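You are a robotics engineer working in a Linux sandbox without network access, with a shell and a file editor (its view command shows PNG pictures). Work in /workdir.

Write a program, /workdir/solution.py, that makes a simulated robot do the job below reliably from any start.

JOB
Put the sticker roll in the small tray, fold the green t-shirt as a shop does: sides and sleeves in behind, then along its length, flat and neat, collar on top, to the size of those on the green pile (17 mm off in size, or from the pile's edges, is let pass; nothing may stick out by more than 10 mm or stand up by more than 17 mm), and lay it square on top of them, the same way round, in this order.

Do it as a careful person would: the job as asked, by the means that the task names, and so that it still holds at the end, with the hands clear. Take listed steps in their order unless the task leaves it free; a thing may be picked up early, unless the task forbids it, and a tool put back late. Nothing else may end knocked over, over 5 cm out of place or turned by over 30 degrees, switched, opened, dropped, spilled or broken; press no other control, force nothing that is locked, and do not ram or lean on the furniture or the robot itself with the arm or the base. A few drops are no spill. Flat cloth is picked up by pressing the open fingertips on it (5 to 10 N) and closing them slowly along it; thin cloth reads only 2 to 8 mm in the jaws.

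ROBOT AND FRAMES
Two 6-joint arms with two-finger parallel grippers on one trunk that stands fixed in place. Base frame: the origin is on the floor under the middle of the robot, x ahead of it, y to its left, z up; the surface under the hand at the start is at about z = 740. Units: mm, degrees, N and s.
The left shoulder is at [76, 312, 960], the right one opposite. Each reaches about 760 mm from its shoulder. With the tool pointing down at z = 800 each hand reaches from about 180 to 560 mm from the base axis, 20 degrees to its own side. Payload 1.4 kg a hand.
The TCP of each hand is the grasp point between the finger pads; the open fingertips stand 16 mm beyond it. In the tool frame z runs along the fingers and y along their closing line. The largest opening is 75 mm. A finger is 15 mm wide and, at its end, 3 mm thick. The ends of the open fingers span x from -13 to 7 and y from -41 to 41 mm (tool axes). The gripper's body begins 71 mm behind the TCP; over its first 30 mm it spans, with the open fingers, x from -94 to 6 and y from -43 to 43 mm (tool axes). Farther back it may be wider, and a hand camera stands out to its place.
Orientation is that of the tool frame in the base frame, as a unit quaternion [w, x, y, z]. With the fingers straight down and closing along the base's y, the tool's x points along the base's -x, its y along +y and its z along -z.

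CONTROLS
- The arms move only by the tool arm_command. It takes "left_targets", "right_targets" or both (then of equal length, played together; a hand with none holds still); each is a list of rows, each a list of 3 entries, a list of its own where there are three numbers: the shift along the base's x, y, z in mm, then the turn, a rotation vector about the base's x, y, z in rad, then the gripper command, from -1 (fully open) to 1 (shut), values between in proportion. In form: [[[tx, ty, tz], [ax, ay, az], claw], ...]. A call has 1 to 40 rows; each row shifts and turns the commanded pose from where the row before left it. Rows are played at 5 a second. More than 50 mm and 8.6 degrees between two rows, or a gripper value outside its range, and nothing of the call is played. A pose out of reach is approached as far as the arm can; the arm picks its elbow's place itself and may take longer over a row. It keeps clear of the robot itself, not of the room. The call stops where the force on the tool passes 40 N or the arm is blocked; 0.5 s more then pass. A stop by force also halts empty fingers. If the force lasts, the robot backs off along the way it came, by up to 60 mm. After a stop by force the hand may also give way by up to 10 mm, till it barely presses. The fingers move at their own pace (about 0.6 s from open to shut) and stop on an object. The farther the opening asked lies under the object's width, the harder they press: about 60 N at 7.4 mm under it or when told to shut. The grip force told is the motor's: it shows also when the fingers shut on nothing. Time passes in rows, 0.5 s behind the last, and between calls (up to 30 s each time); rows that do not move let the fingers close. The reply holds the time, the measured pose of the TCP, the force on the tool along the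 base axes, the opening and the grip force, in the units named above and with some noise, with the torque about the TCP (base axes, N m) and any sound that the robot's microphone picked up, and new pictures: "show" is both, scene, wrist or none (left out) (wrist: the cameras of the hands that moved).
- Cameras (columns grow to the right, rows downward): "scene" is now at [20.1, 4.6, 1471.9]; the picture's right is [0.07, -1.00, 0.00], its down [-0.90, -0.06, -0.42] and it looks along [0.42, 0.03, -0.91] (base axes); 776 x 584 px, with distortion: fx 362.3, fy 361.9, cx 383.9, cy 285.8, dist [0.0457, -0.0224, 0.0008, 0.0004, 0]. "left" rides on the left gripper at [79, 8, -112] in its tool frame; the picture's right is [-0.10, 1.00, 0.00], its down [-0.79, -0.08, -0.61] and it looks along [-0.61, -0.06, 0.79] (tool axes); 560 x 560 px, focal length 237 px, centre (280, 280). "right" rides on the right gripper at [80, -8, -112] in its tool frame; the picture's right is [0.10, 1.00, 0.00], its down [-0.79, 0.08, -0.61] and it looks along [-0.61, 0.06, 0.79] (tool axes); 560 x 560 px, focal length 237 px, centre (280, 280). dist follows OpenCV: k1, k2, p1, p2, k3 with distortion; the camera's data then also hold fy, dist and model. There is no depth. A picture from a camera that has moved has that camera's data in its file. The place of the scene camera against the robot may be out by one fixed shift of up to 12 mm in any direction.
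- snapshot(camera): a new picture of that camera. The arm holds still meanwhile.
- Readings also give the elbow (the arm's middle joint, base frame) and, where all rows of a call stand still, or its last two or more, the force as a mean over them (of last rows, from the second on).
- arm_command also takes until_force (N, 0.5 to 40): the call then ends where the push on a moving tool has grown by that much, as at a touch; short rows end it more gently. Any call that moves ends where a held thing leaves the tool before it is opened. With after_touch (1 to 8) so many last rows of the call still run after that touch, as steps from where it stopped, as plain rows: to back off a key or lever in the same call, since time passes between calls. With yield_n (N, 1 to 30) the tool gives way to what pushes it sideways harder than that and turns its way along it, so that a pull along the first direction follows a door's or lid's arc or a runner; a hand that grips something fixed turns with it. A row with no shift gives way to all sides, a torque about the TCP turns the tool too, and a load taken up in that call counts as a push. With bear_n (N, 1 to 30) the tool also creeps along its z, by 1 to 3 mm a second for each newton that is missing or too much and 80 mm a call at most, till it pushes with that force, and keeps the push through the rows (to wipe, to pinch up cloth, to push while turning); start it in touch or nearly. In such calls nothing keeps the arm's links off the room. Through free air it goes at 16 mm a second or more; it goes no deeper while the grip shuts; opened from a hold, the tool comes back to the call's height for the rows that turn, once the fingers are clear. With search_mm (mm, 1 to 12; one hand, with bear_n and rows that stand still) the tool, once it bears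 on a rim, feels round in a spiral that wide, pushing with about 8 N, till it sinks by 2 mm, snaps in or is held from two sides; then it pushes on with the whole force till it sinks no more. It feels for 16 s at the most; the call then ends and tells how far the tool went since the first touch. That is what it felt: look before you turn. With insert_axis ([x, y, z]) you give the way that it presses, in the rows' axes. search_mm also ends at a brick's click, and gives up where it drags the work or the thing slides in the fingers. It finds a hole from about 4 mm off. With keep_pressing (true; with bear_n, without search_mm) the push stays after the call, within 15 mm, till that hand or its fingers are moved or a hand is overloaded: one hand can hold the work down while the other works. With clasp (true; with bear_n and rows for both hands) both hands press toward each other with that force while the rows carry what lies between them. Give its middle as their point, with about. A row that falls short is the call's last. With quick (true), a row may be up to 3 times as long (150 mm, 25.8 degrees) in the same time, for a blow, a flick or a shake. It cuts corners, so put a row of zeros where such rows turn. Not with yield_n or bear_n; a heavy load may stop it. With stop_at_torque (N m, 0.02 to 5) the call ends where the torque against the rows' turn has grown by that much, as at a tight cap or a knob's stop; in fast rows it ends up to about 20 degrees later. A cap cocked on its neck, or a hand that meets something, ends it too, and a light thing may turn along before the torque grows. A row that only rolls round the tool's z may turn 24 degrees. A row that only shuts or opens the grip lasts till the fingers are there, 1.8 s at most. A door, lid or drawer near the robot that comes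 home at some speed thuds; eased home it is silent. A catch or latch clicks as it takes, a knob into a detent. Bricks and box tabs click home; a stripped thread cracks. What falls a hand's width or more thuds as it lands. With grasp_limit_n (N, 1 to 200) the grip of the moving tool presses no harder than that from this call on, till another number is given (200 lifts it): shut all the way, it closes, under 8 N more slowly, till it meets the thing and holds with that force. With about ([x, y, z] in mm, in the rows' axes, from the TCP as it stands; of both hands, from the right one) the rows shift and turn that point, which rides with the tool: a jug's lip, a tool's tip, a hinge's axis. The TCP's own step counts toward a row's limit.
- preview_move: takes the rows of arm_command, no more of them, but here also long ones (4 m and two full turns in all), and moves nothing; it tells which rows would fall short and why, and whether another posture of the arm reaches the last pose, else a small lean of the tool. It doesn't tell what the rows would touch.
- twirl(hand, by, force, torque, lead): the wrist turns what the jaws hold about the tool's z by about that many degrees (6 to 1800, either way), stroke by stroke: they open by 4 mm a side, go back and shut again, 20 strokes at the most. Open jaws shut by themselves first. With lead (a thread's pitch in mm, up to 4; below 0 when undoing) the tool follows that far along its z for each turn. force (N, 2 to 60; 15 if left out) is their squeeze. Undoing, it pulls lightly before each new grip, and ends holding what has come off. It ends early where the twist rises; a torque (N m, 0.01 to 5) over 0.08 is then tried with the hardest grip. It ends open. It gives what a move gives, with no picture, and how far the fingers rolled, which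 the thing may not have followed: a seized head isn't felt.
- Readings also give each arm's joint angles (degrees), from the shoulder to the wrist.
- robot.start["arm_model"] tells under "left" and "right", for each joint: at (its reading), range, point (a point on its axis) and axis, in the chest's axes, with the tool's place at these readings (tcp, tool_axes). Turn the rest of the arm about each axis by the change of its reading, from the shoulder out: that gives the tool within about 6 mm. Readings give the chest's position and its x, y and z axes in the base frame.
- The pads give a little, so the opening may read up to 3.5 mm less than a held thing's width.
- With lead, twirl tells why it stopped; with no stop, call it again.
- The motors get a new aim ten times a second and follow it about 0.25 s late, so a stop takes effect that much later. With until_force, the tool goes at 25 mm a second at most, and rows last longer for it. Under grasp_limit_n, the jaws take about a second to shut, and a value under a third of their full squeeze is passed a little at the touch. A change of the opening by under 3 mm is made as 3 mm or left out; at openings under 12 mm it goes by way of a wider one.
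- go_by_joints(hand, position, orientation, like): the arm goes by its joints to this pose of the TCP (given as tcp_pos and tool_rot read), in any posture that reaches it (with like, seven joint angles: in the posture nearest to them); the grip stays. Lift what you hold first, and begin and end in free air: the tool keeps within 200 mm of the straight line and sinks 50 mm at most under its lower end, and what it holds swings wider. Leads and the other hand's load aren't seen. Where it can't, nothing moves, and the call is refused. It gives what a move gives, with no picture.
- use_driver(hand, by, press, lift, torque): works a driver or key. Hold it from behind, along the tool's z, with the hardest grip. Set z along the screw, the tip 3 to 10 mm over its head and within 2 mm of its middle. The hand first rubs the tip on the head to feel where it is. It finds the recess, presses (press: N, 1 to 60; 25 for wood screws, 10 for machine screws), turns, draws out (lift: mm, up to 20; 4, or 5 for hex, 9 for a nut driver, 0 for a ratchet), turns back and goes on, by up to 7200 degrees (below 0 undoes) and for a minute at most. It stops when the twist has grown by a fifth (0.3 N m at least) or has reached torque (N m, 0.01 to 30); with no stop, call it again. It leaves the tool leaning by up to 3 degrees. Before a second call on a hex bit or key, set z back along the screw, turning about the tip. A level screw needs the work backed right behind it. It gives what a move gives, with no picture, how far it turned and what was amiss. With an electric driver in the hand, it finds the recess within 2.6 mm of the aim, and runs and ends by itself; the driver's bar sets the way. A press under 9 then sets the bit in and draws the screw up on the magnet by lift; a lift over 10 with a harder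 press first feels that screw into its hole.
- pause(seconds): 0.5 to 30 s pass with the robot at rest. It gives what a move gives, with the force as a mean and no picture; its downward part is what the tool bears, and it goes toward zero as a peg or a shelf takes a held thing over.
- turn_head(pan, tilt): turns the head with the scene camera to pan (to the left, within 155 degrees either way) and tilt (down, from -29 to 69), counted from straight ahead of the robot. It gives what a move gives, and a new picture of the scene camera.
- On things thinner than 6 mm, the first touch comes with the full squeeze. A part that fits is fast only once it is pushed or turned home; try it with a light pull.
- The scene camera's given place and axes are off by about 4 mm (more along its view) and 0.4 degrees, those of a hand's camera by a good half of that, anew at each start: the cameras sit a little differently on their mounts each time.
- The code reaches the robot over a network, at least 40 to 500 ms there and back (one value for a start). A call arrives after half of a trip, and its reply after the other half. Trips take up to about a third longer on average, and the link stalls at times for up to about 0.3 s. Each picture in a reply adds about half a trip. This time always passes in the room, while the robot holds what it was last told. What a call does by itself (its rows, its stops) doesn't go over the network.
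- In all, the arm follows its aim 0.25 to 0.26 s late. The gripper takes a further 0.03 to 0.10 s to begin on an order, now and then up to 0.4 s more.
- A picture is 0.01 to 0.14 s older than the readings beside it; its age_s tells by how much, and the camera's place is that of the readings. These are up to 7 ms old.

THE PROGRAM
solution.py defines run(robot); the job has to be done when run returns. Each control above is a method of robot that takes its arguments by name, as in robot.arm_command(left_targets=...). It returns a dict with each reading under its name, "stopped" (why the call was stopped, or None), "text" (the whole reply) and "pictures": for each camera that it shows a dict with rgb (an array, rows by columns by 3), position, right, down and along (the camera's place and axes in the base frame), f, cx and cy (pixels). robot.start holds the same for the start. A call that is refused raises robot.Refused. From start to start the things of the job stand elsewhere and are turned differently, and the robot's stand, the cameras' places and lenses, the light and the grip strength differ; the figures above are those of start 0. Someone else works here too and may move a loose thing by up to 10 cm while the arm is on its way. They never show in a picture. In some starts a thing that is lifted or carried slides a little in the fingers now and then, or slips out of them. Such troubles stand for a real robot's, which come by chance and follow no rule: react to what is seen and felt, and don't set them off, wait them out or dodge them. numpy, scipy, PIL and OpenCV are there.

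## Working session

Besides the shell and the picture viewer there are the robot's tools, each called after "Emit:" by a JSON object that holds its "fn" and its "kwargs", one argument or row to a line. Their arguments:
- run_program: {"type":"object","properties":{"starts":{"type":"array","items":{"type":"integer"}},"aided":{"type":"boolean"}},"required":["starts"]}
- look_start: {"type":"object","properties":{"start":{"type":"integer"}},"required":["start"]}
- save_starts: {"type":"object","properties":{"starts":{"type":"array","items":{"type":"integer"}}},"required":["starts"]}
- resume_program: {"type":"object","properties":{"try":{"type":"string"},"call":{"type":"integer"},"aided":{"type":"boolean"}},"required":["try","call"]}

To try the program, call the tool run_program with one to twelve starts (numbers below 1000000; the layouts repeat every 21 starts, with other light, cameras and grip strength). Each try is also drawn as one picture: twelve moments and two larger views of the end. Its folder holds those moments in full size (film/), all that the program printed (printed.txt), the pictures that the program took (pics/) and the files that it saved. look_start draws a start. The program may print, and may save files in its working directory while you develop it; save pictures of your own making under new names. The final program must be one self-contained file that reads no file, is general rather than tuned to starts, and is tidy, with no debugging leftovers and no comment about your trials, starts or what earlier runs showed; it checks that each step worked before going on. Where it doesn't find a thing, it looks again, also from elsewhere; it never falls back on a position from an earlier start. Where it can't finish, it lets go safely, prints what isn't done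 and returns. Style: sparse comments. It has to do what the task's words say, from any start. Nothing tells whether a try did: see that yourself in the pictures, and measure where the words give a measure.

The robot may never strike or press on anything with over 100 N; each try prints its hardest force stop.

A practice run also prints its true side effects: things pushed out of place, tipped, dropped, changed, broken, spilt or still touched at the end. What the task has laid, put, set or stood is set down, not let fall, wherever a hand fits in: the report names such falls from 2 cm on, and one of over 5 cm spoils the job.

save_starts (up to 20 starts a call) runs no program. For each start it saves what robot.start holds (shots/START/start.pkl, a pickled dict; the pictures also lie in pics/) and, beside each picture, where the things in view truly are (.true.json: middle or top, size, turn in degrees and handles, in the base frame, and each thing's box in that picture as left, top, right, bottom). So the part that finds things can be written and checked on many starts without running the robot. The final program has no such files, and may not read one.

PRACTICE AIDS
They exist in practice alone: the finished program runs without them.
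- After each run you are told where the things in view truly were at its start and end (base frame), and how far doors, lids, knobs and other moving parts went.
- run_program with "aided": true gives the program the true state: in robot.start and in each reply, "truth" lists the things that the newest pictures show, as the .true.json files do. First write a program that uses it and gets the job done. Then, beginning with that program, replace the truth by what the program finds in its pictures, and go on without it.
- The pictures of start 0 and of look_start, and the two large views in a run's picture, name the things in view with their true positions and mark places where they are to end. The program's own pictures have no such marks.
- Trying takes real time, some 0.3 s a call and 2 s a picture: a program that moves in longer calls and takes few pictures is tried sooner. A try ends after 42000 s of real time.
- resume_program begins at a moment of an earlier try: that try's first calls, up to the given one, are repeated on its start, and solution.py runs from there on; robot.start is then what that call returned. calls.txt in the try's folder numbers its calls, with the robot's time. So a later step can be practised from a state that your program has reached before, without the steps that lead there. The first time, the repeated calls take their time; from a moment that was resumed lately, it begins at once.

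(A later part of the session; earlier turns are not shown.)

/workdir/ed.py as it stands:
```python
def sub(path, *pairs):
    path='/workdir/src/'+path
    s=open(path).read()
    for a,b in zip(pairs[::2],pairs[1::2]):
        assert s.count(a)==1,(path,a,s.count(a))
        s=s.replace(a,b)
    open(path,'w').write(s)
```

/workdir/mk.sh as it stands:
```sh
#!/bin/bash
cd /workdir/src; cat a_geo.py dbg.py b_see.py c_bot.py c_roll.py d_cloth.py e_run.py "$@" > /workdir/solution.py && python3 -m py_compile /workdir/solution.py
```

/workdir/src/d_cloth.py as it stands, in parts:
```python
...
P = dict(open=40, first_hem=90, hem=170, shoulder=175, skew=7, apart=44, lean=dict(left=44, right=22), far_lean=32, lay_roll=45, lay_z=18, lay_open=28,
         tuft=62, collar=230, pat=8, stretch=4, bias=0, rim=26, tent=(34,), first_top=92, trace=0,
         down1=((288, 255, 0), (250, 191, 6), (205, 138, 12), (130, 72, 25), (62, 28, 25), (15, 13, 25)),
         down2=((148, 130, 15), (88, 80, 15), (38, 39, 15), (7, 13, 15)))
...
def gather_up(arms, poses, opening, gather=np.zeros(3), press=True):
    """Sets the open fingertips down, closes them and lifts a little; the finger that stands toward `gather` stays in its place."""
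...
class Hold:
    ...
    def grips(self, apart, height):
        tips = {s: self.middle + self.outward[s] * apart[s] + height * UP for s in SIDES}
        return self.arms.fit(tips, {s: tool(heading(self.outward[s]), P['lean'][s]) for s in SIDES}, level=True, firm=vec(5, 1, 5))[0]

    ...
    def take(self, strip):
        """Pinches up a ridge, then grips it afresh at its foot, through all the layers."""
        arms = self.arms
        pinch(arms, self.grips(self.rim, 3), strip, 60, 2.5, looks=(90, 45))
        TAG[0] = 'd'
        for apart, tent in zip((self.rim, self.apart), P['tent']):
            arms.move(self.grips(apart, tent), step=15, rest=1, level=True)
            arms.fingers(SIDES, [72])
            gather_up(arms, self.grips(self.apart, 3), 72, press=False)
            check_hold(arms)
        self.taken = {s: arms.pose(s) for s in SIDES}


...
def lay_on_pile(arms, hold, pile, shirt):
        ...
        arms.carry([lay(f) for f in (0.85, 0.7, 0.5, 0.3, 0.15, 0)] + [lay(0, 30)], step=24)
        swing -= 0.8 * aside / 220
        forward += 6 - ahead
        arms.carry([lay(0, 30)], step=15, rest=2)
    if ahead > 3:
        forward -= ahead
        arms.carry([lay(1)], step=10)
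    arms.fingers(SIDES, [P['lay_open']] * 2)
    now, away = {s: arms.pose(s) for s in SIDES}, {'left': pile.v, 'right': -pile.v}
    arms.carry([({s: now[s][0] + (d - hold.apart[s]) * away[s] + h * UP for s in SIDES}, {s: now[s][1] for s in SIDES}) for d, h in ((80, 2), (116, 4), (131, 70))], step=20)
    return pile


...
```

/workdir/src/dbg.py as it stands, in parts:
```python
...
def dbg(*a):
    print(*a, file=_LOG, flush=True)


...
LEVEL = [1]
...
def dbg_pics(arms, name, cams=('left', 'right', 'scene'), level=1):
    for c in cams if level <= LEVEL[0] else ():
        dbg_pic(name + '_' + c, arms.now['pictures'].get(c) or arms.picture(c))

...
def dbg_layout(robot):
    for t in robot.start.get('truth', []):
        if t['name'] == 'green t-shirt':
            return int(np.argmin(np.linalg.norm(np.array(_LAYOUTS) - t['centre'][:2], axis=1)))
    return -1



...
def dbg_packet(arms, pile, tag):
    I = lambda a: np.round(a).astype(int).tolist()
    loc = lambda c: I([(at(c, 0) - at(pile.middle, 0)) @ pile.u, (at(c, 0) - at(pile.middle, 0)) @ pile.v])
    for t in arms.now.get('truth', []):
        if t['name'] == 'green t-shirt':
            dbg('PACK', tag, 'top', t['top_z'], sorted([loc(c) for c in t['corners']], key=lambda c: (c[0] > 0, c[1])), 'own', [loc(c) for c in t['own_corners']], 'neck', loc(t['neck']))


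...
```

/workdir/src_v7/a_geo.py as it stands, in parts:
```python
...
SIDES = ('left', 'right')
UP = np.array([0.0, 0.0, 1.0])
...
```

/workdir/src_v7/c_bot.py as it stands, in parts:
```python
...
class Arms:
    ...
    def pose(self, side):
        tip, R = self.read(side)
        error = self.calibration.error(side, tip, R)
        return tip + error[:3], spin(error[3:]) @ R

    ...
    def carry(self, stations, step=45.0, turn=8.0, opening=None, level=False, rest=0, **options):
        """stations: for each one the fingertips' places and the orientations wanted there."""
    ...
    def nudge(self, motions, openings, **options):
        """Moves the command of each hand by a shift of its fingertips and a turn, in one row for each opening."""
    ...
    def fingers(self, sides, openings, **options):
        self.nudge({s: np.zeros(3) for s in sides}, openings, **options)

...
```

```bash
cd /workdir; cat src/a_geo.py src/c_roll.py; cat sum.py pk.py fake.py
```

```text
import math
import re

import cv2
import numpy as np
from scipy import ndimage as ndi
from scipy.optimize import least_squares
from scipy.spatial.transform import Rotation

SIDES = ('left', 'right')
UP = np.array([0.0, 0.0, 1.0])
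TABLE = 740.0
CLOTH = TABLE + 3
TIP = 16.0
PILE_LENGTH, PILE_WIDTH, PILE_TOP = 229.0, 189.0, TABLE + 42
SHOULDER = {'left': np.array([60.0, 300.0, 960.0]), 'right': np.array([60.0, -300.0, 960.0])}
FRICTION = np.radians([0.28, 0.62, 0.57, 0.45, 0.43, 0.37])


class Failed(Exception):
    pass


class Missed(Failed):
    """A step was broken off before it had changed anything, and can be begun anew."""


# ---------------------------------------------------------------- geometry

def vec(*a):
    return np.array(a, float)


def unit(v):
    return np.asarray(v, float) / np.linalg.norm(v)


def at(p, z):
    return vec(p[0], p[1], z)


def way(deg):
    return vec(np.cos(np.radians(deg)), np.sin(np.radians(deg)), 0)


def heading(v):
    return float(np.degrees(np.arctan2(v[1], v[0])))


def wrap(deg, period=360.0):
    return (deg + period / 2) % period - period / 2


def spin(rotvec):
    return cv2.Rodrigues(np.asarray(rotvec, float))[0]


def tool(towards, pitch=0.0, roll=0.0):
    """Fingers down, camera side at heading `towards`. Pitch leans the wrist to the camera side,
    roll tips the hand about that heading."""
    x = way(towards)
    down = np.stack([x, np.cross(-UP, x), -UP], 1)
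    return spin(x * np.radians(roll)) @ down @ spin([0, -np.radians(pitch), 0])


def turn_between(R, R0):
    return cv2.Rodrigues(R @ R0.T)[0].ravel()


def as_read(tip, R, error):
    return tip - error[:3], spin(-error[3:]) @ R


# Balls that stand for fingers, gripper, wrist, forearm and camera.
RADII = vec(20, 32, 40, 42, 38, 40, 41, 38, 55, 42, 42, 42, 42, 18)


def arm_shape(side, tip, R):
    """Room left to each limit of the arm, about in degrees, and the middles of its balls."""
    x, z = R[:, 0], R[:, 2]
    wrist = tip - 44 * x - (166.3 + TIP) * z
    w = wrist - SHOULDER[side]
    r = math.hypot(w[0], w[1])
    e, n = vec(w[0] / r, w[1] / r, 0), vec(-w[1] / r, w[0] / r, 0)
    pitch = math.atan2(z @ e, -z[2])
    f, o = e * math.sin(pitch) - UP * math.cos(pitch), e * math.cos(pitch) + UP * math.sin(pitch)
    roll = math.atan2(o @ R[:, 1], -o @ x)
    r, h = r - 74 * math.sin(pitch) - 20, w[2] + 74 * math.cos(pitch)
    span = math.hypot(r, h)
    bend = math.acos(max(-1, min(1, (span ** 2 - 264.0 ** 2 - 252.2 ** 2) / (2 * 264.0 * 252.2))))
    shoulder = math.atan2(r, h) - math.atan2(252.2 * math.sin(bend), 264.0 + 252.2 * math.cos(bend))
    room = vec((514 - span) / 1.5, 158 - math.degrees(bend), 88 - abs(166.2 - math.degrees(pitch + shoulder + bend)),
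               75 - abs(math.degrees(math.asin(z @ n))), 120 - abs(math.degrees(roll)), 85 - abs(heading(e)))
    knuckle, back = wrist - 74 * f, -(e * math.sin(shoulder + bend) + UP * math.cos(shoulder + bend))
    balls = [wrist + 42 * x + 165 * z, wrist + 30 * x + 122 * z, wrist + 22 * x + 82 * z, wrist - 22 * x + 82 * z, wrist + 38 * z,
             wrist, wrist + 61 * o + 5 * f, wrist + 55 * o - 40 * f, knuckle, *(knuckle + d * back for d in (60, 120, 180, 240)),
             wrist + 123 * x + 54 * z]
    return room, np.array(balls)


def joint_motions(side, tip, R):
    """Shift and turn of the fingertips for one radian of each joint."""
    balls = arm_shape(side, tip, R)[1]
    wrist, knuckle = balls[5], balls[8]
    e = unit(at(wrist - SHOULDER[side], 0))
    n = np.cross(UP, e)
    joints = [(UP, SHOULDER[side]), (n, SHOULDER[side] + 20 * e), (n, knuckle + 252.2 * unit(balls[9] - knuckle)),
              (n, knuckle), (np.cross(n, unit(wrist - knuckle)), wrist), (R[:, 2], wrist)]
    return np.array([np.r_[np.cross(axis, tip - p), axis] for axis, p in joints]).T


def give(side, tip, R, force):
    """Shift and turn by which the soft joints give way when the fingertips press down with this force."""
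    J = joint_motions(side, tip, R)
    torque = J[2] * force / 1000
    return J @ (np.repeat([0.011, 0.06], 3) * np.sign(torque) * np.maximum(np.abs(torque) - 0.3, 0))


class Calibration:
    """Estimates, from the hand cameras' views, how the fingertips truly lie against their readings:
    an offset at each joint and camera mount, and a shift, turn and scale of the scene camera's map."""

    def __init__(self):
        arm = [1.5, 1.5, 1.5, 2, 2, 2] + [2] * 3 + [0.3] * 3
        self.normal = np.diag(1 / vec(*arm, *arm, 8, 8, 3, 0.4, 0.8, 0.3, 0.3) ** 2)
        self.evidence = np.zeros(31)
        self.state = np.zeros(31)

    def design(self, side, tip, R, mount):
        A, i, lever = np.zeros((6, 31)), 12 * SIDES.index(side), tip - vec(420, -50, TABLE)
        A[:, i:i + 6] = np.radians(joint_motions(side, tip, R))
        if mount:
            A[:3, i + 6:i + 9], A[3:, i + 9:i + 12] = R, np.radians(R)
        A[:3, 24:27], A[:3, 28] = np.eye(3), lever / 100
        A[:, [27, 29, 30]] = np.radians([np.r_[np.cross(axis, lever), axis] for axis in (UP, way(0), way(90))]).T
        return A

    def error(self, side, tip, R, mount=False):
        return self.design(side, tip, R, mount) @ self.state

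    def add(self, side, tip, R, M, y, mount=True):
        """Takes in equations M @ error = y of unit spread."""
        A = M @ self.design(side, tip, R, mount)
        slack = np.diag(np.repeat([1.5, np.radians(0.4)], 3) ** 2)
        weighted = A.T @ np.linalg.inv(np.eye(len(M)) + M @ slack @ M.T)
        self.normal += weighted @ A
        self.evidence += weighted @ y
        self.state = np.linalg.solve(self.normal, self.evidence)


def shortfalls(poses, errors, blocks, spare):
    """How far the poses come short of room at the joints, the table, the blocks on it, the robot's own deck and each other."""
    short, both = [], []
    for side, (tip, R) in poses.items():
        room, c = arm_shape(side, *as_read(tip, R, errors[side]))
        deck = np.hypot(np.maximum(c[:, 0] - 168, 0), np.maximum(c[:, 2] - 862, 0)) - RADII
        above = (c[:, 2] + errors[side][2] - RADII - TABLE)[2:]
        short += [spare - room, spare - deck / 1.5, (10 + spare - above) / 2]
        true = tip + (c - tip + errors[side][:3]) @ spin(errors[side][3:]).T
        both.append([c, true])
        for top, u, length, width in blocks:
            d = true[2:] - top
            outside = np.maximum([np.abs(d @ u) - length / 2, np.abs(d @ np.cross(UP, u)) - width / 2, d[:, 2]], 0)
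            short.append(spare + 2 - (np.linalg.norm(outside, axis=0) - RADII[2:]) / 1.5)
    if len(both) == 2:
        gaps = np.min([np.linalg.norm(a[:, None] - b, axis=2) for a, b in zip(*both)], 0) - RADII[:, None] - RADII
        short.append(spare + 2 - gaps[1:].ravel() / 1.5)
    return np.maximum(np.concatenate(short), 0)


def fit_hands(tips, wanted, errors, blocks, before=None, level=False, spare=8.0, firm=1.0):
    """Orientations near the wanted ones that the arms can take, and what is still lacking.
    With level, the two fingertips of a hand stay at one height; firm weighs the turns about the tool's axes."""
    sides = list(tips)
    before = before or wanted

    def poses(x):
        return {s: (tips[s], spin(np.radians(x[3 * i:3 * i + 3])) @ before[s]) for i, s in enumerate(sides)}

    def cost(x):
        p = poses(x - 100)
        off = [firm * np.degrees(turn_between(p[s][1], wanted[s]) @ wanted[s]) for s in sides]
        return np.concatenate(off + [0.3 * (x - 100), 8 * shortfalls(p, errors, blocks, spare), [1000 * level * p[s][1][2, 1] for s in sides]])

    best = poses(least_squares(cost, np.full(3 * len(sides), 100.0), diff_step=1e-4, ftol=1e-3, max_nfev=30).x - 100)
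    return best, shortfalls(best, errors, blocks, 0).max()


def project(cam, P):
    d = np.asarray(P, np.float32) - np.float32(cam['position'])
    z = np.maximum(d @ np.float32(cam['along']), 1.0)
    x, y = d @ np.float32(cam['right']) / z, d @ np.float32(cam['down']) / z
    if cam.get('dist') is not None:
        k1, k2, p1, p2, k3 = map(float, cam['dist'])
        r = np.minimum(x * x + y * y, 2.5)
        s = 1 + r * (k1 + r * (k2 + r * k3))
        x, y = x * s + 2 * p1 * x * y + p2 * (r + 2 * x * x), y * s + p1 * (r + 2 * y * y) + 2 * p2 * x * y
    return np.stack([cam['f'] * x + cam['cx'], cam.get('fy', cam['f']) * y + cam['cy']], -1).astype(np.float32)


def rays(cam, uv):
    uv = np.asarray(uv, float).reshape(-1, 1, 2)
    K = np.array([[cam['f'], 0, cam['cx']], [0, cam.get('fy', cam['f']), cam['cy']], [0, 0, 1]], float)
    dist = np.zeros(5) if cam.get('dist') is None else np.asarray(cam['dist'], float)
    xy = cv2.undistortPoints(uv, K, dist).reshape(-1, 2)
    return xy[:, :1] * cam['right'] + xy[:, 1:] * cam['down'] + cam['along']


def onto(origin, directions, z):
    return origin + directions * ((z - origin[2]) / np.minimum(directions[:, 2], -1e-3))[:, None]



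# ---------------------------------------------------------------- the roll

ROLL_HEIGHT, TRAY_SIDE, TRAY_RIM, TRAY_FLOOR = 28.0, 110.0, TABLE + 22, TABLE + 4


def window(near, reach):
    return (GRID, GRID_SHAPE) if near is None else (near[:2] - reach, (2 * reach, 2 * reach))


def find_roll(cam, near=None):
    """Place of the roll, whose top is a yellow ring round a dark hole; None if it does not show."""
    corner, shape = window(near, 170)
    r, g, b = cv2.split(top_view(cam, TABLE + 1 + ROLL_HEIGHT, corner, shape).astype(np.float32))
    yellow = np.maximum(np.minimum(r, 1.4 * g - 0.4 * r) - b, 0)
    radius = np.hypot(*np.mgrid[-38:39, -38:39])
    bands = [np.float32((radius >= inner) & (radius < outer)) for inner, outer in ((0, 8), (15, 23), (31, 38))]
    hole, ring, around = (cv2.filter2D(np.dstack([yellow, g]), -1, band / band.sum()) for band in bands)
    score = (np.maximum(ring - np.maximum(hole, around), 0) / (ring + 50)).mean(2) * np.minimum(ring[..., 0] / 40, 1)
    best = np.unravel_index(score.argmax(), shape)
    dbg('  roll score %.2f' % score[best])
    if score[best] < (0.22 if near is None else 0.15):
        return None
    dark = np.argwhere(yellow + g < (ring[best] + hole[best]).mean())
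    return at(corner + dark[np.linalg.norm(dark - best, axis=1) < 18].mean(0), TABLE)


def find_tray(cam, near=None):
    """Middle of the tray's floor; None if the whole tray does not show."""
    corner, shape = window(near, 210)
    colours = Colours(top_view(cam, (TABLE + TRAY_RIM) / 2, corner, shape), 1.5)
    for part in map(hull, blobs(opened(colours.blue, 2), 3500)):
        middle, size, _ = cv2.minAreaRect(np.argwhere(part).astype(np.float32))
        on_table = colours.wood[grow(part, 16) & ~grow(part, 7)].mean()
        dbg('  tray', np.round(size), part.sum(), round(on_table, 2))
        if min(size) > TRAY_SIDE - 10 and max(size) < TRAY_SIDE + 55 and on_table > (0.6 if near is None else 0.3):
            return at(corner + middle, TRAY_FLOOR)
    return None


def take_roll(arms, side, place, lean, cloth):
    """Grips the roll across, steering by the hand's camera; gives the fingertips' place from its foot, in tool axes."""
    def over(height, **options):
        R = tool(heading(SHOULDER[side] - place), lean)
        arms.move({side: (place + height * UP + R @ vec(3, 0, 9), R)}, level=True, rest=1, **options)

    arms.travel({side: (place + 130 * UP, tool(heading(SHOULDER[side] - place), lean))}, opening=75, rest=1, show='wrist')
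    arms.locate(side, lambda *view: fit_outline(*view, distance_field(cloth), CLOTH, False))
    for look in range(5):
        dbg_pics(arms, 'r_look%d' % look, [side])
        seen = find_roll(arms.camera(side), place)
        if seen is None:
            raise Failed('the hand does not see the roll')
        off, place = np.linalg.norm(seen - place), seen
        dbg('ROLL', side, place.round(), round(off))
        if look and off < 12:
            break
        over(70, show='wrist')
    else:
        raise Failed('the roll does not stay in its place')
    over(52)
    over(20, step=14, show='wrist')
    dbg_pics(arms, 'r_at', [side])
    arms.fingers([side], [0], grasp_limit_n=20)
    dbg_roll(arms, 'grip')
    if not 42 < arms.width(side) < 58:
        raise Failed('the fingers missed the roll')
    tip, R = arms.pose(side)
    return (tip - place) @ R


def bring_roll(arms, side, held, goal, lean):
    """Carries the roll level to above the goal."""
    tip, R = arms.pose(side)
    start = tip - R @ held
    stations = []
    for f in np.linspace(0, 1, int(np.linalg.norm(goal - start) / 60) + 2):
        p = start + (goal - start) * f
        R = tool(heading(SHOULDER[side] - p), lean)
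        stations.append(({side: at(p, max(TRAY_RIM, arms.ground(p, 95)) + 18) + R @ held}, {side: R}))
    arms.carry(stations, step=32, level=True, rest=1)
    dbg_roll(arms, 'brought')
    if arms.width(side) < 35:
        raise Failed('the roll slipped out of the fingers')


def set_roll(arms, side, held, goal):
    R = arms.pose(side)[1]
    arms.move({side: (goal - 3 * UP + R @ held, R)}, step=11, level=True, rest=1, show='wrist')
    dbg_pics(arms, 'r_set', [side])
    dbg_roll(arms, 'set')


class Scene:
    """All the things of the job before the folding."""

    def __init__(self, cam):
        layout = Layout(cam)
        if len(layout.parts) < 2:
            raise Failed('the shirt and the pile do not both show')
        self.cloth = layout.parts[0]
        self.pile = Stack(cam, points(layout.parts[1]).mean(0))
        self.roll, self.tray = find_roll(cam), find_tray(cam)
        dbg('SCENE', self.roll, self.tray, self.pile.middle)
        if self.roll is None or self.tray is None:
            raise Failed('the roll and the tray do not both show')


def in_tray(roll, tray):
    return roll is not None and tray is not None and np.linalg.norm((roll - tray)[:2]) < 36


def keep_off(arms, pile, tray=None):
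    arms.blocks['pile'] = at(pile.middle, pile.middle[2] + 4), pile.u, PILE_LENGTH, PILE_WIDTH
    if tray is not None:
        arms.blocks['tray'] = tray + ROLL_HEIGHT * UP, way(0), TRAY_SIDE, TRAY_SIDE


def stow_roll(arms):
    """Puts the roll in the tray; where no hand reaches both, one passes it on by way of the table's middle."""
    for _ in range(8):
        scene = arms.look(Scene)
        keep_off(arms, scene.pile, scene.tray)
        if in_tray(scene.roll, scene.tray):
            return scene
        reach = {s: np.linalg.norm((np.array([scene.roll, scene.tray]) - SHOULDER[s])[:, :2], axis=1) for s in SIDES}
        side = min(SIDES, key=lambda s: reach[s].max())
        direct = reach[side].max() < 720 and (reach[side][0] < 620 or reach[side][0] == min(r[0] for r in reach.values()))
        if direct:
            goal = scene.tray
        else:
            side = min(SIDES, key=lambda s: reach[s][0])
            goal = at(min(points(grow(scene.cloth, -50))[::7], key=lambda p: np.hypot(p[0] - 440, p[1] - 40)), CLOTH)
        lean = float(np.interp(max(reach[side][0], np.linalg.norm((goal - SHOULDER[side])[:2])), (460, 600, 720), (0, 28, 50)))
        try:
            held = take_roll(arms, side, scene.roll, lean, scene.cloth)
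            bring_roll(arms, side, held, goal, lean)
            if direct:
                dbg_pics(arms, 'r_tray', [side])
                seen = find_tray(arms.camera(side), goal)
                dbg('TRAY', goal.round(), seen if seen is None else seen.round())
                if seen is not None and np.linalg.norm(seen - goal) > 25:
                    goal = seen
                    bring_roll(arms, side, held, goal, lean)
            set_roll(arms, side, held, goal)
        except Failed as e:
            print(f'Trying again: {e}.')
        arms.fingers([side], [70], grasp_limit_n=200)
        tip, R = arms.pose(side)
        arms.move({side: (tip + 70 * UP, R)}, step=25)
    raise Failed('the roll could not be brought into the tray')
import sys,glob,re,ast
for d in sorted(glob.glob('runs/%s_*'%sys.argv[1]),key=lambda d:int(re.findall(r'\d+',d)[-1])):
    try: T=open(d+'/log.txt').read()
    except OSError: continue
    T=re.sub(r'np\.float64\(([^)]*)\)',r'\1',T); o=[d.split('_')[-1][5:]]
    for l in T.split('\n'):
        if l.startswith('PARAM'): o.append(re.sub(r"[{}':,]",'',l[l.index('{'):]))
        if l.startswith('PINCH'): o.append('\n  '*(l[6] in 'c')+l[6]+' '+'/'.join(re.findall(r'\], ([\d.]+)\)',l)))
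        if l.startswith('STRIP strip'):
            e=ast.literal_eval(l[l.index('[['):l.index(']]')+2]); own=re.findall(r'own (\[\[.*\]\])',l)
            own=ast.literal_eval(own[0]) if own else [[0,0]]*4
            o.append('w%s sp%s own%s'%([b-a for a,b in e],re.findall(r'spot \[\d+, (-?\d+)',l)[0],[c[1] for c in own]))
        if l.startswith(('LAY','VACATED','LOOK','SQUARE')): o.append(l)
        if l.startswith('END top'):
            C=ast.literal_eval(l[l.index('[['):l.index(']]')+2]); own=ast.literal_eval(re.findall(r'own (\[\[.*?\]\])',l)[0]); tag=re.findall(r'\] (\w) pile',l)[0]
            if len(sys.argv)<3 or tag in sys.argv[2]:
                o.append('\n   %s top%s %s W%d hem%s sl%s n%s'%(tag,l.split()[2][:3],C,C[3][1]-C[2][1],[c[1] for c in own[:2]],[c[1] for c in own[2:]],re.findall(r'neck (\[.*?\])',l)[0]))
        if 'stopped' in l and 'left the tool' not in l: o.append('STOP '+l[l.index('stopped'):][:90])
    o+=['%s%d'%(k,T.count(k)) for k in ('lack ','preview','out of reach') if k in T]
    print(' '.join(o).replace(', ',','))
# pk.py NNN name [z]: top views in the pile's frame
import sys,glob,re,os,ast
from vis import *
from mont import mont
ims=[];lab=[]
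for d in sorted(glob.glob('runs/%s_*'%sys.argv[1]),key=lambda d:int(re.findall(r'\d+',d)[-1])):
  for name in sys.argv[2].split(','):
    f=d+'/'+name+'.png'
    if not os.path.exists(f): continue
    if 'G' not in globals():
        G={}; exec(open('src/a_geo.py').read()+open('src/b_see.py').read()+'\ndef dbg(*a): pass',G)
    T=open(d+'/log.txt').read(); m=re.findall(r'FRAME (.*)',T)
    if m: x,y,h=map(float,m[-1].split()); mid=np.array([x,y,0]); u=G['way'](h); v=G['way'](h+90)
    else:
        g=d+'/map2b.png' if os.path.exists(d+'/map2b.png') else d+'/map2.png'
        p=G['Stack'](load(g),np.array([420,-330]),778); mid,u,v=p.middle*[1,1,0],p.u,p.v
    c=load(f); k=1.25; S,Tt=np.meshgrid(np.arange(150,-150,-1/k),np.arange(140,-140,-1/k),indexing='ij')
    uv=project(c,mid+S[...,None]*u+Tt[...,None]*v+[0,0,float(sys.argv[3]) if len(sys.argv)>3 else 797]).astype(np.float32)
    im=cv2.remap(c['rgb'],uv[...,0],uv[...,1],cv2.INTER_CUBIC)[:,:,::-1].copy()
    for a in (-114.5,114.5):
        for b in (-94.5,94.5): cv2.drawMarker(im,(int((140-b)*k),int((150-a)*k)),(255,255,255),cv2.MARKER_CROSS,12,1)
    ims.append(im);lab.append(d.split('start')[1]+' '+name)
mont(ims,'pics/m3.png',6,265,lab)
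# kinematic stand-in for the robot: python3 fake.py START
import sys,pickle,os,numpy as np
from vis import load
k=sys.argv[1]
os.makedirs('/tmp/fk',exist_ok=True); os.chdir('/tmp/fk')
exec(open('/workdir/solution.py').read())
class Fake:
    class Refused(Exception): pass
    def __init__(s):
        s.start=pickle.load(open('/workdir/shots/%s/start.pkl'%k,'rb'))
        l=pickle.load(open('/workdir/layouts.pkl','rb'))[int(k)]
        s.start['truth']=[dict(name='green t-shirt',centre=l['shirt'])]
        s.r={a:b for a,b in s.start.items() if a not in('truth',)}; s.r['stopped']=None; s.r['text']=''
        s.r['pictures']=dict(s.r['pictures'],scene=load('/workdir/runs/015_start%s/map0.png'%k))
    def turn_head(s,**k): return dict(s.r)
    def snapshot(s,**k): return dict(s.r)
    def pause(s,**k): return dict(s.r)
    def preview_move(s,**k): return {'text':''}
    def arm_command(s,**k):
        n=len(k.get('left_targets') or k.get('right_targets')); worst=(0,0,0)
        for i in range(n):
            poses={}
            for side in SIDES:
                w,x,y,z=s.r[side+'_tool_rot']; R=Rotation.from_quat([x,y,z,w]).as_matrix(); p=np.array(s.r[side+'_tcp_pos'])
                if side+'_targets' in k:
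                    d,r,c=k[side+'_targets'][i]; p=p+d; R=spin(r)@R
                    x,y,z,w=Rotation.from_matrix(R).as_quat()
                    s.r.update({side+'_tool_rot':[w,x,y,z],side+'_tcp_pos':p,side+'_gripper_width':max(4,(1-c)*37.5)})
                poses[side]=p+TIP*R[:,2],R
            sh=shortfalls(poses,{a:np.zeros(6) for a in SIDES},[],4)
            worst=max(worst,(round(sh.max(),1),int(sh.argmax()),i))
        s.r['time_s']+=0.2*n+0.8
        if worst[0]>0: dbg('   !! row lack',worst)
        return dict(s.r)
FRICTION*=0
Arms.touched=Arms.locate=lambda *a:True
dbg_pic=lambda *a:None
_setup=dbg_setup
def dbg_setup(r):
    global stow_roll
    _setup(r); stow_roll=dbg_no_roll
_see=see_shirt
def see_shirt(arms,along=None,z=CLOTH):
    sh=_see(arms)
    return sh if along is None else dbg_fake(sh,228,-4,126) if z==CLOTH else dbg_fake(sh,232,-35,87)
_pile=see_pile
def see_pile(arms,near,z=778):
    p=_pile(arms,near); p.middle=at(near,z); keep_off(arms,p); return p
_n=[0]
def shoulders_on(*a):
    _n[0]+=1; return (-105,85) if _n[0]==1 else (-95,95)
collar_on=lambda *a:124
vacated=lambda *a:False
run(Fake())
print(open('log.txt').read())
```

```bash
cd /workdir; python3 sum.py 033 f; python3 pk.py 033 d_down0_scene,end_f; ls runs | tail -15; ls runs/033_start1
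```

```text
1 tent (34 34) tuft 76 a 3.3/3.7 b 3.3/4.1 w[167,164,165,167,174] sp-2 own[19,-25,40,-52] 
  c 7.0/6.3 d 7.0/6.7 d 8.9/8.9 LAY -15 12 W187 LAY 7 2 W188 
   f top813 [[-96,-85],[-90,79],[103,-79],[91,113]] W192 hem[45,-30] sl[47,-37] n[104,21]
3 tent (34 48) tuft 78 a 4.0/3.4 b 1.9/3.1 b 4.0 w[180,167,160,162,168] sp2 own[53,-10,88,-43] 
  c 5.6/7.1 d 7.4/7.1 d 8.7/9.0 LAY -10 10 W187 LAY 5 6 W192 
   f top812 [[-105,-88],[-106,76],[97,-71],[85,105]] W176 hem[59,-20] sl[85,-45] n[102,20]
4 shoulder 169 first_top 89 a 3.5/3.5 b 3.5/3.9 w[161,162,161,162,170] sp1 own[15,-23,78,-48] 
  c 6.6/6.6 d 7.4/7.0 LAY 2 7 W184 LAY 6 1 W188 
   f top810 [[-110,-70],[-89,98],[86,-91],[95,97]] W188 hem[12,-37] sl[66,-18] n[104,-2]
6 tent (34 34) tuft 76 a 4.0/3.3 b 3.6/3.5 w[169,161,160,160,164] sp-3 own[28,-14,77,-60] 
  c 6.4/7.3 d 7.4/6.6 d 8.4/7.5 LAY -15 12 W184 LAY 6 6 W185 
   f top811 [[-103,-88],[-109,70],[89,-91],[84,95]] W186 hem[25,-21] sl[77,-57] n[99,9]
7 tent (34 48) tuft 78 a 4.2/3.2 b 3.9/3.4 w[167,165,164,163,169] sp-2 own[29,-16,81,-45] 
  c 5.4/7.0 d 7.1/7.0 d 7.8/7.0 LAY -7 11 W182 LAY 8 5 W188 
   f top810 [[-105,-85],[-109,75],[82,-98],[81,105]] W203 hem[52,-31] sl[80,-41] n[102,12]
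8 shoulder 169 first_top 89 a 3.5/3.5 b 3.8/3.5 w[173,165,162,156,158] sp4 own[34,-30,22,-64] 
  c 6.6/7.3 d 7.0/6.6 LAY 3 -16 W148 LAY 9 -5 W141 
   f top816 [[-120,-42],[-94,117],[71,-73],[88,115]] W188 hem[33,-18] sl[45,-36] n[96,52]
9 tent (34 34) tuft 76 a 3.9/3.5 b 3.5/3.5 w[166,165,167,167,174] sp-4 own[5,-33,57,-61] 
  c 7.4/5.1 d 7.0/6.6 d 10.1/10.5 LAY -1 6 W197 LAY 7 3 W207 
   f top816 [[-84,-130],[-105,31],[115,-96],[65,100]] W196 hem[6,-45] sl[44,-40] n[102,-2]
10 tent (34 48) tuft 78 a 4.1/3.2 b 3.8/3.5 w[165,155,155,154,163] sp0 own[17,-26,77,-62] 
  c 6.2/6.2 d 7.0/7.0 d 10.5/8.1 LAY -9 -7 W166 LAY 3 -1 W168 
   f top813 [[-129,-16],[-100,123],[72,-55],[104,110]] W165 hem[89,-4] sl[107,-18] n[93,33]
13 shoulder 169 first_top 89 a 3.5/3.7 b 3.9/3.9 w[163,163,152,157,171] sp-6 own[21,-15,78,-55] 
  c 6.9/6.2 d 7.4/7.1 LAY 5 12 W199 LAY 7 6 W198 
   f top809 [[-102,-81],[-105,76],[100,-75],[89,104]] W179 hem[23,-51] sl[82,-39] n[102,6]
16 tent (34 34) tuft 76 a 3.6/3.6 b 3.6/3.6 w[163,162,161,159,165] sp-4 own[25,-11,73,-63] 
  c 5.0/6.5 d 6.8/7.6 d 9.4/11.2 LAY -9 -29 W174 LAY 6 -10 W179 LAY 8 -3 W174 
   f top820 [[-82,-96],[-93,59],[104,-93],[75,106]] W199 hem[57,-6] sl[61,-68] n[108,-4]
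17 tent (34 48) tuft 78 a 4.0/2.9 b 3.1/3.1 w[161,166,165,166,171] sp2 own[31,-6,76,-52] 
  c 5.0/6.5 d 6.8/7.2 d 7.6/8.4 LAY 0 0 W192 
   f top813 [[-110,-79],[-104,77],[92,-84],[83,100]] W184 hem[30,-45] sl[69,-54] n[100,13]
18 shoulder 169 first_top 89 a 3.8/3.5 b 3.5/3.0 w[172,169,161,154,161] sp-2 own[28,-25,85,-56] 
  c 6.2/6.8 d 7.0/7.0 LAY 2 -9 W178 LAY 8 -6 W183 
   f top810 [[-113,-65],[-93,83],[91,-86],[100,81]] W167 hem[28,-49] sl[77,-62] n[102,2]
032_start7
032_start8
032_start9
033_start1
033_start10
033_start13
033_start16
033_start17
033_start18
033_start3
033_start4
033_start6
033_start7
033_start8
033_start9
a_around_left.json
a_around_left.png
a_around_right.json
a_around_right.png
a_down_left.json
a_down_left.png
a_down_right.json
a_down_right.png
a_held_left.json
a_held_left.png
a_held_right.json
a_held_right.png
a_top_left.json
a_top_left.png
a_top_right.json
a_top_right.png
a_top_scene.json
a_top_scene.png
b_around_left.json
b_around_left.png
b_around_right.json
b_around_right.png
b_down_left.json
b_down_left.png
b_down_right.json
b_down_right.png
b_held_left.json
b_held_left.png
b_held_right.json
b_held_right.png
b_top_left.json
b_top_left.png
b_top_right.json
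b_top_right.png
b_top_scene.json
b_top_scene.png
c_around_left.json
c_around_left.png
c_around_right.json
c_around_right.png
c_held_left.json
c_held_left.png
c_held_right.json
c_held_right.png
calls.txt
d_around_left.json
d_around_left.png
d_around_right.json
d_around_right.png
d_down0_scene.json
d_down0_scene.png
d_down1_scene.json
d_down1_scene.png
d_hang_scene.json
d_hang_scene.png
d_held_left.json
d_held_left.png
d_held_right.json
d_held_right.png
end_e.json
end_e.png
end_f.json
end_f.png
end_h.json
end_h.png
film
film.png
log.txt
map.json
map.png
mapa.json
mapa.png
mapb.json
mapb.png
mapc.json
mapc.png
mapf.json
mapf.png
mapg.json
mapg.png
pics
printed.txt
push0_right.json
push0_right.png
push1_right.json
push1_right.png
solution.py
```

View /workdir/pics/m3.png

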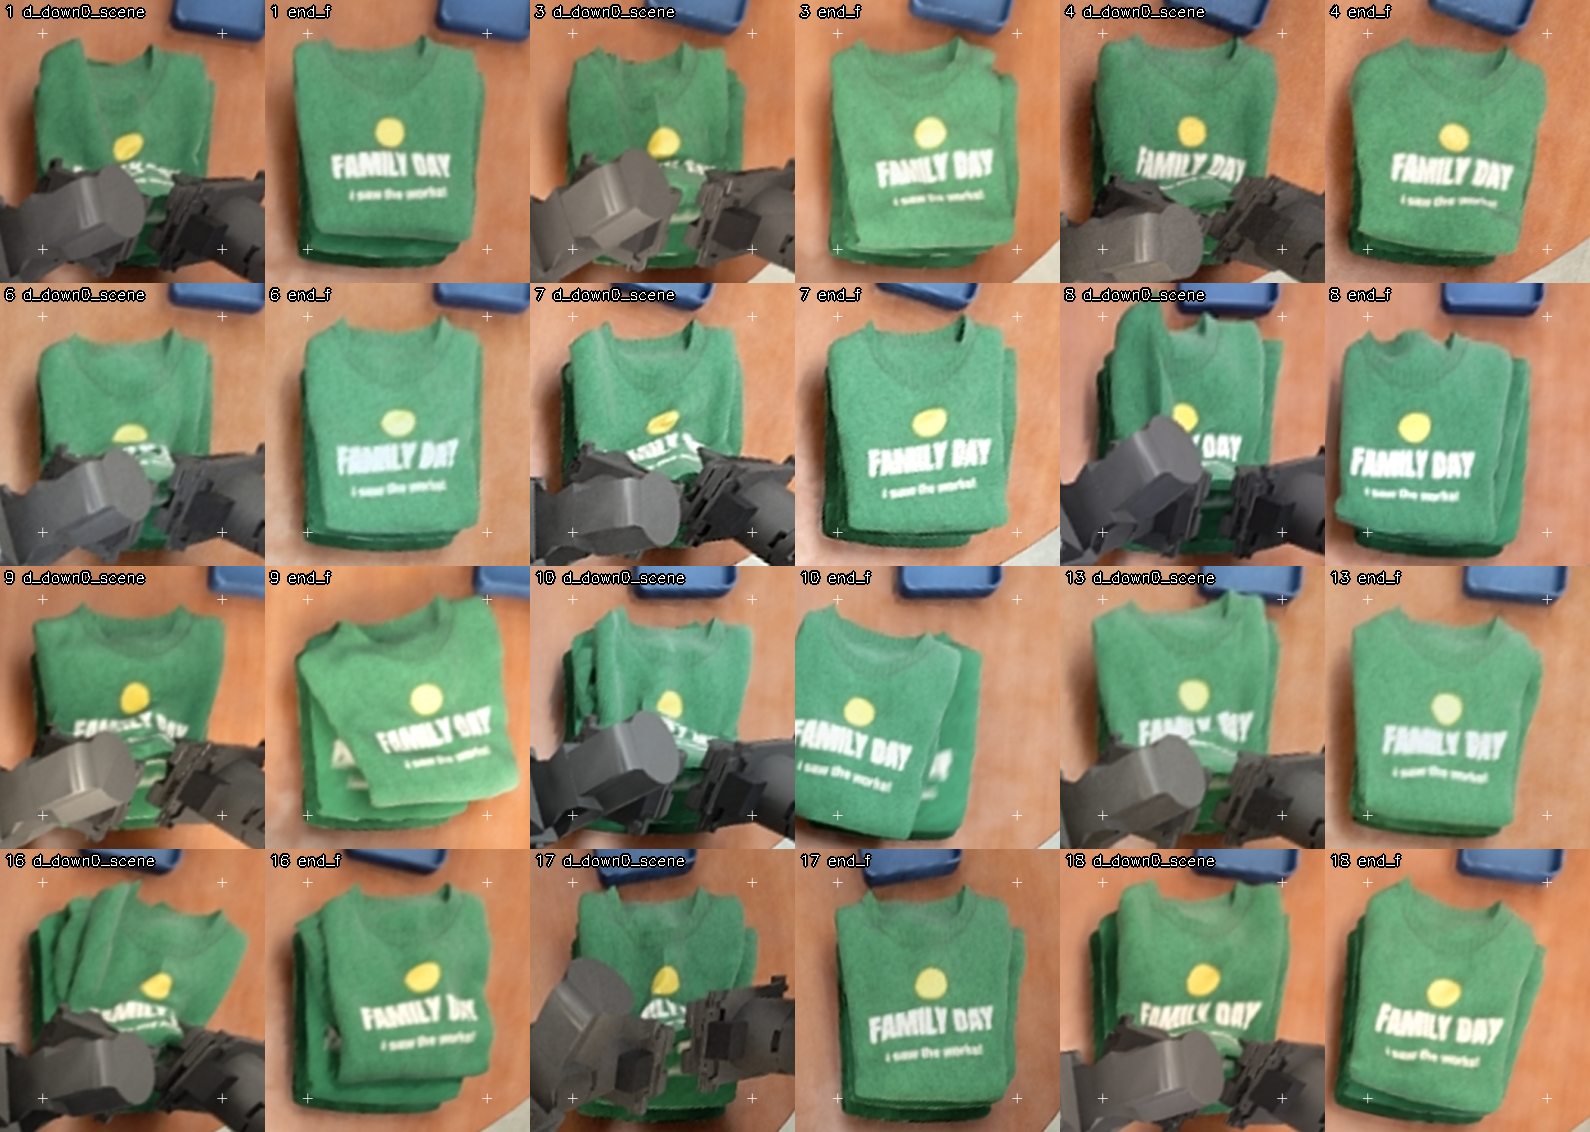

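```bash
cd /workdir; cp -r src src_v8; cat > /tmp/e.py <<'E'
import sys; sys.path.insert(0,'/workdir')
from ed import sub
sub('d_cloth.py', "tent=(34,), first_top", "tent=((34, 72),), exit=((36, 0, 2), (72, 0, 4), (87, 0, 70)), wide=46, first_top")
sub('d_cloth.py', """for apart, tent in zip((self.rim, self.apart), P['tent']):""", """for apart, (tent, opening) in zip((self.rim, self.apart), P['tent']):""")
sub('d_cloth.py', """arms.fingers(SIDES, [72])
            gather_up(arms, self.grips(self.apart, 3), 72, press=False)""", """arms.fingers(SIDES, [opening])
            gather_up(arms, self.grips(self.apart, 3), opening, press=False)""")
sub('d_cloth.py', """    now, away = {s: arms.pose(s) for s in SIDES}, {'left': pile.v, 'right': -pile.v}
    arms.carry([({s: now[s][0] + (d - hold.apart[s]) * away[s] + h * UP for s in SIDES}, {s: now[s][1] for s in SIDES}) for d, h in ((80, 2), (116, 4), (131, 70))], step=20)
""", """    upward = {s: y * np.sign(y[2]) for s in SIDES for y in [arms.pose(s)[1][:, 1]]}
    arms.nudge({s: upward[s] * (P['wide'] - P['lay_open']) / 2 for s in SIDES}, [P['wide']] * 2)
    dbg_packet(arms, pile, 'open')
    dbg_pics(arms, 'd_open', level=2)
    now, away = {s: arms.pose(s) for s in SIDES}, {'left': pile.v, 'right': -pile.v}
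    arms.carry([({s: now[s][0] + d * away[s] - b * pile.u + h * UP for s in SIDES}, {s: now[s][1] for s in SIDES}) for d, b, h in P['exit']], step=20)
""")
E
python3 /tmp/e.py; cat ed.py; cat > src/x1.py <<'E'


def dbg_setup(robot):
    global stow_roll, push_back
    k = dbg_layout(robot)
    i = [0, 2, 5, 8, 9, 10, 11, 12, 14, 15, 16, 19].index(k)
    back = ((8, 30, 0), (20, 62, 2), (45, 80, 6), (70, 80, 60))
    V = dict(tent=((34, 72), (34, [44, 54][i // 2 % 2])), tuft=[74, 78][i // 2 % 2], hem=166, shoulder=183, first_hem=86, first_top=95, skew=6)
    if i % 2:
        V['exit'] = back
    P.update(V)
    LEVEL[0] = 2 if i < 2 else 1
    dbg('PARAM', k, dict(third=V['tent'][1][1], back=i % 2))
    stow_roll = dbg_no_roll
    push_back = lambda *a: None
E
./mk.sh x1.py; python3 fake.py 2 | tail -42 | cut -c1-220
```

```text
def sub(path, *pairs):
    path='/workdir/src/'+path
    s=open(path).read()
    for a,b in zip(pairs[::2],pairs[1::2]):
        assert s.count(a)==1,(path,a,s.count(a))
        s=s.replace(a,b)
    open(path,'w').write(s)
    off {'l': [6, 1, -4], 'r': [-7, 12, 14]} [[274, -185, 812], [291, -363, 812]]
    off {'l': [1, 0, 0], 'r': [2, 17, 13]} [[272, -160, 866], [293, -388, 866]]
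 t151.4 w5 n9 L [272, -160, 866] F[0, 0, 0] w46.0 R [293, -388, 866] F[0, 0, 0] w46.0 [('l', 60, 31, 44), ('r', -89, 16, -40)]  
    miss [[0, 0, 0], [0, 0, 0]]
    off {'l': [0, 0, 0], 'r': [2, 10, 9]} [[272, -70, 866], [293, -478, 866]]
 t152.6 w5 n2 L [272, -70, 866] F[0, 0, 0] w46.0 R [293, -478, 866] F[0, 0, 0] w46.0 [('l', 60, 31, 44), ('r', -104, 15, -39)]  
    miss [[0, 0, 0], [0, 0, 0]]
 t157.4 w5 n20 L [230, 520, 930] F[0, 0, 0] w46.0 R [230, -520, 930] F[0, 0, 0] w46.0 [('l', -171, 1, 1), ('r', 171, 1, 0)]  
    miss [[0, 0, 0], [0, 0, 0]]
END no truth
 t161.0 w5 n14 R [333, -202, 892] F[0, 0, 0] w60.0 [('r', -87, 0, 0)]  
    miss [[0, 0, 0]]
 t162.8 w5 n5 R [333, -202, 788] F[0, 0, 0] w60.0 [('r', -85, 0, 0)]  
    miss [[0, 0, 0]]
 t164.2 w5 n3 R [325, -205, 780] F[0, 0, 0] w60.0 [('r', -85, -1, 2)]  
 t165.6 w5 n3 R [333, -202, 830] F[0, 0, 0] w60.0 [('r', -85, 0, 0)]  
 t167.2 w5 n4 R [363, -199, 788] F[0, 0, 0] w60.0 [('r', -85, 0, 0)]  
    miss [[0, 0, 0]]
 t168.6 w5 n3 R [355, -203, 779] F[0, 0, 0] w60.0 [('r', -85, -1, 2)]  
 t170.0 w5 n3 R [363, -199, 830] F[0, 0, 0] w60.0 [('r', -85, 0, 0)]  
 t172.0 w5 n6 R [443, -192, 788] F[0, 0, 0] w60.0 [('r', -85, 0, 0)]  
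    miss [[0, 0, 0]]
 t173.4 w5 n3 R [432, -196, 774] F[0, 0, 0] w60.0 [('r', -85, -1, 2)]  
 t174.8 w5 n3 R [443, -192, 830] F[0, 0, 0] w60.0 [('r', -85, 0, 0)]  
 t177.6 w5 n10 R [345, -341, 788] F[0, 0, 0] w60.0 [('r', -85, 0, 0)]  
    miss [[0, 0, 0]]
 t179.0 w5 n3 R [336, -341, 780] F[0, 0, 0] w60.0 [('r', -85, 0, 2)]  
 t180.4 w5 n3 R [345, -341, 830] F[0, 0, 0] w60.0 [('r', -85, 0, 0)]  
 t182.0 w5 n4 R [375, -339, 788] F[0, 0, 0] w60.0 [('r', -85, 0, 0)]  
    miss [[0, 0, 0]]
 t183.4 w5 n3 R [365, -338, 778] F[0, 0, 0] w60.0 [('r', -85, 0, 2)]  
 t184.8 w5 n3 R [375, -339, 830] F[0, 0, 0] w60.0 [('r', -85, 0, 0)]  
 t186.8 w5 n6 R [455, -332, 788] F[0, 0, 0] w60.0 [('r', -85, 0, 0)]  
    miss [[0, 0, 0]]
 t188.2 w5 n3 R [443, -331, 773] F[0, 0, 0] w60.0 [('r', -85, 0, 3)]  
 t189.6 w5 n3 R [455, -332, 830] F[0, 0, 0] w60.0 [('r', -85, 0, 0)]  
 t190.8 w5 n2 R [455, -332, 892] F[0, 0, 0] w60.0 [('r', -85, 0, 0)]  
    miss [[0, 0, 0]]
 t194.6 w5 n15 R [230, -520, 930] F[0, 0, 0] w60.0 [('r', 173, 0, 0)]  
    miss [[0, 0, 0]]
END no truth
```

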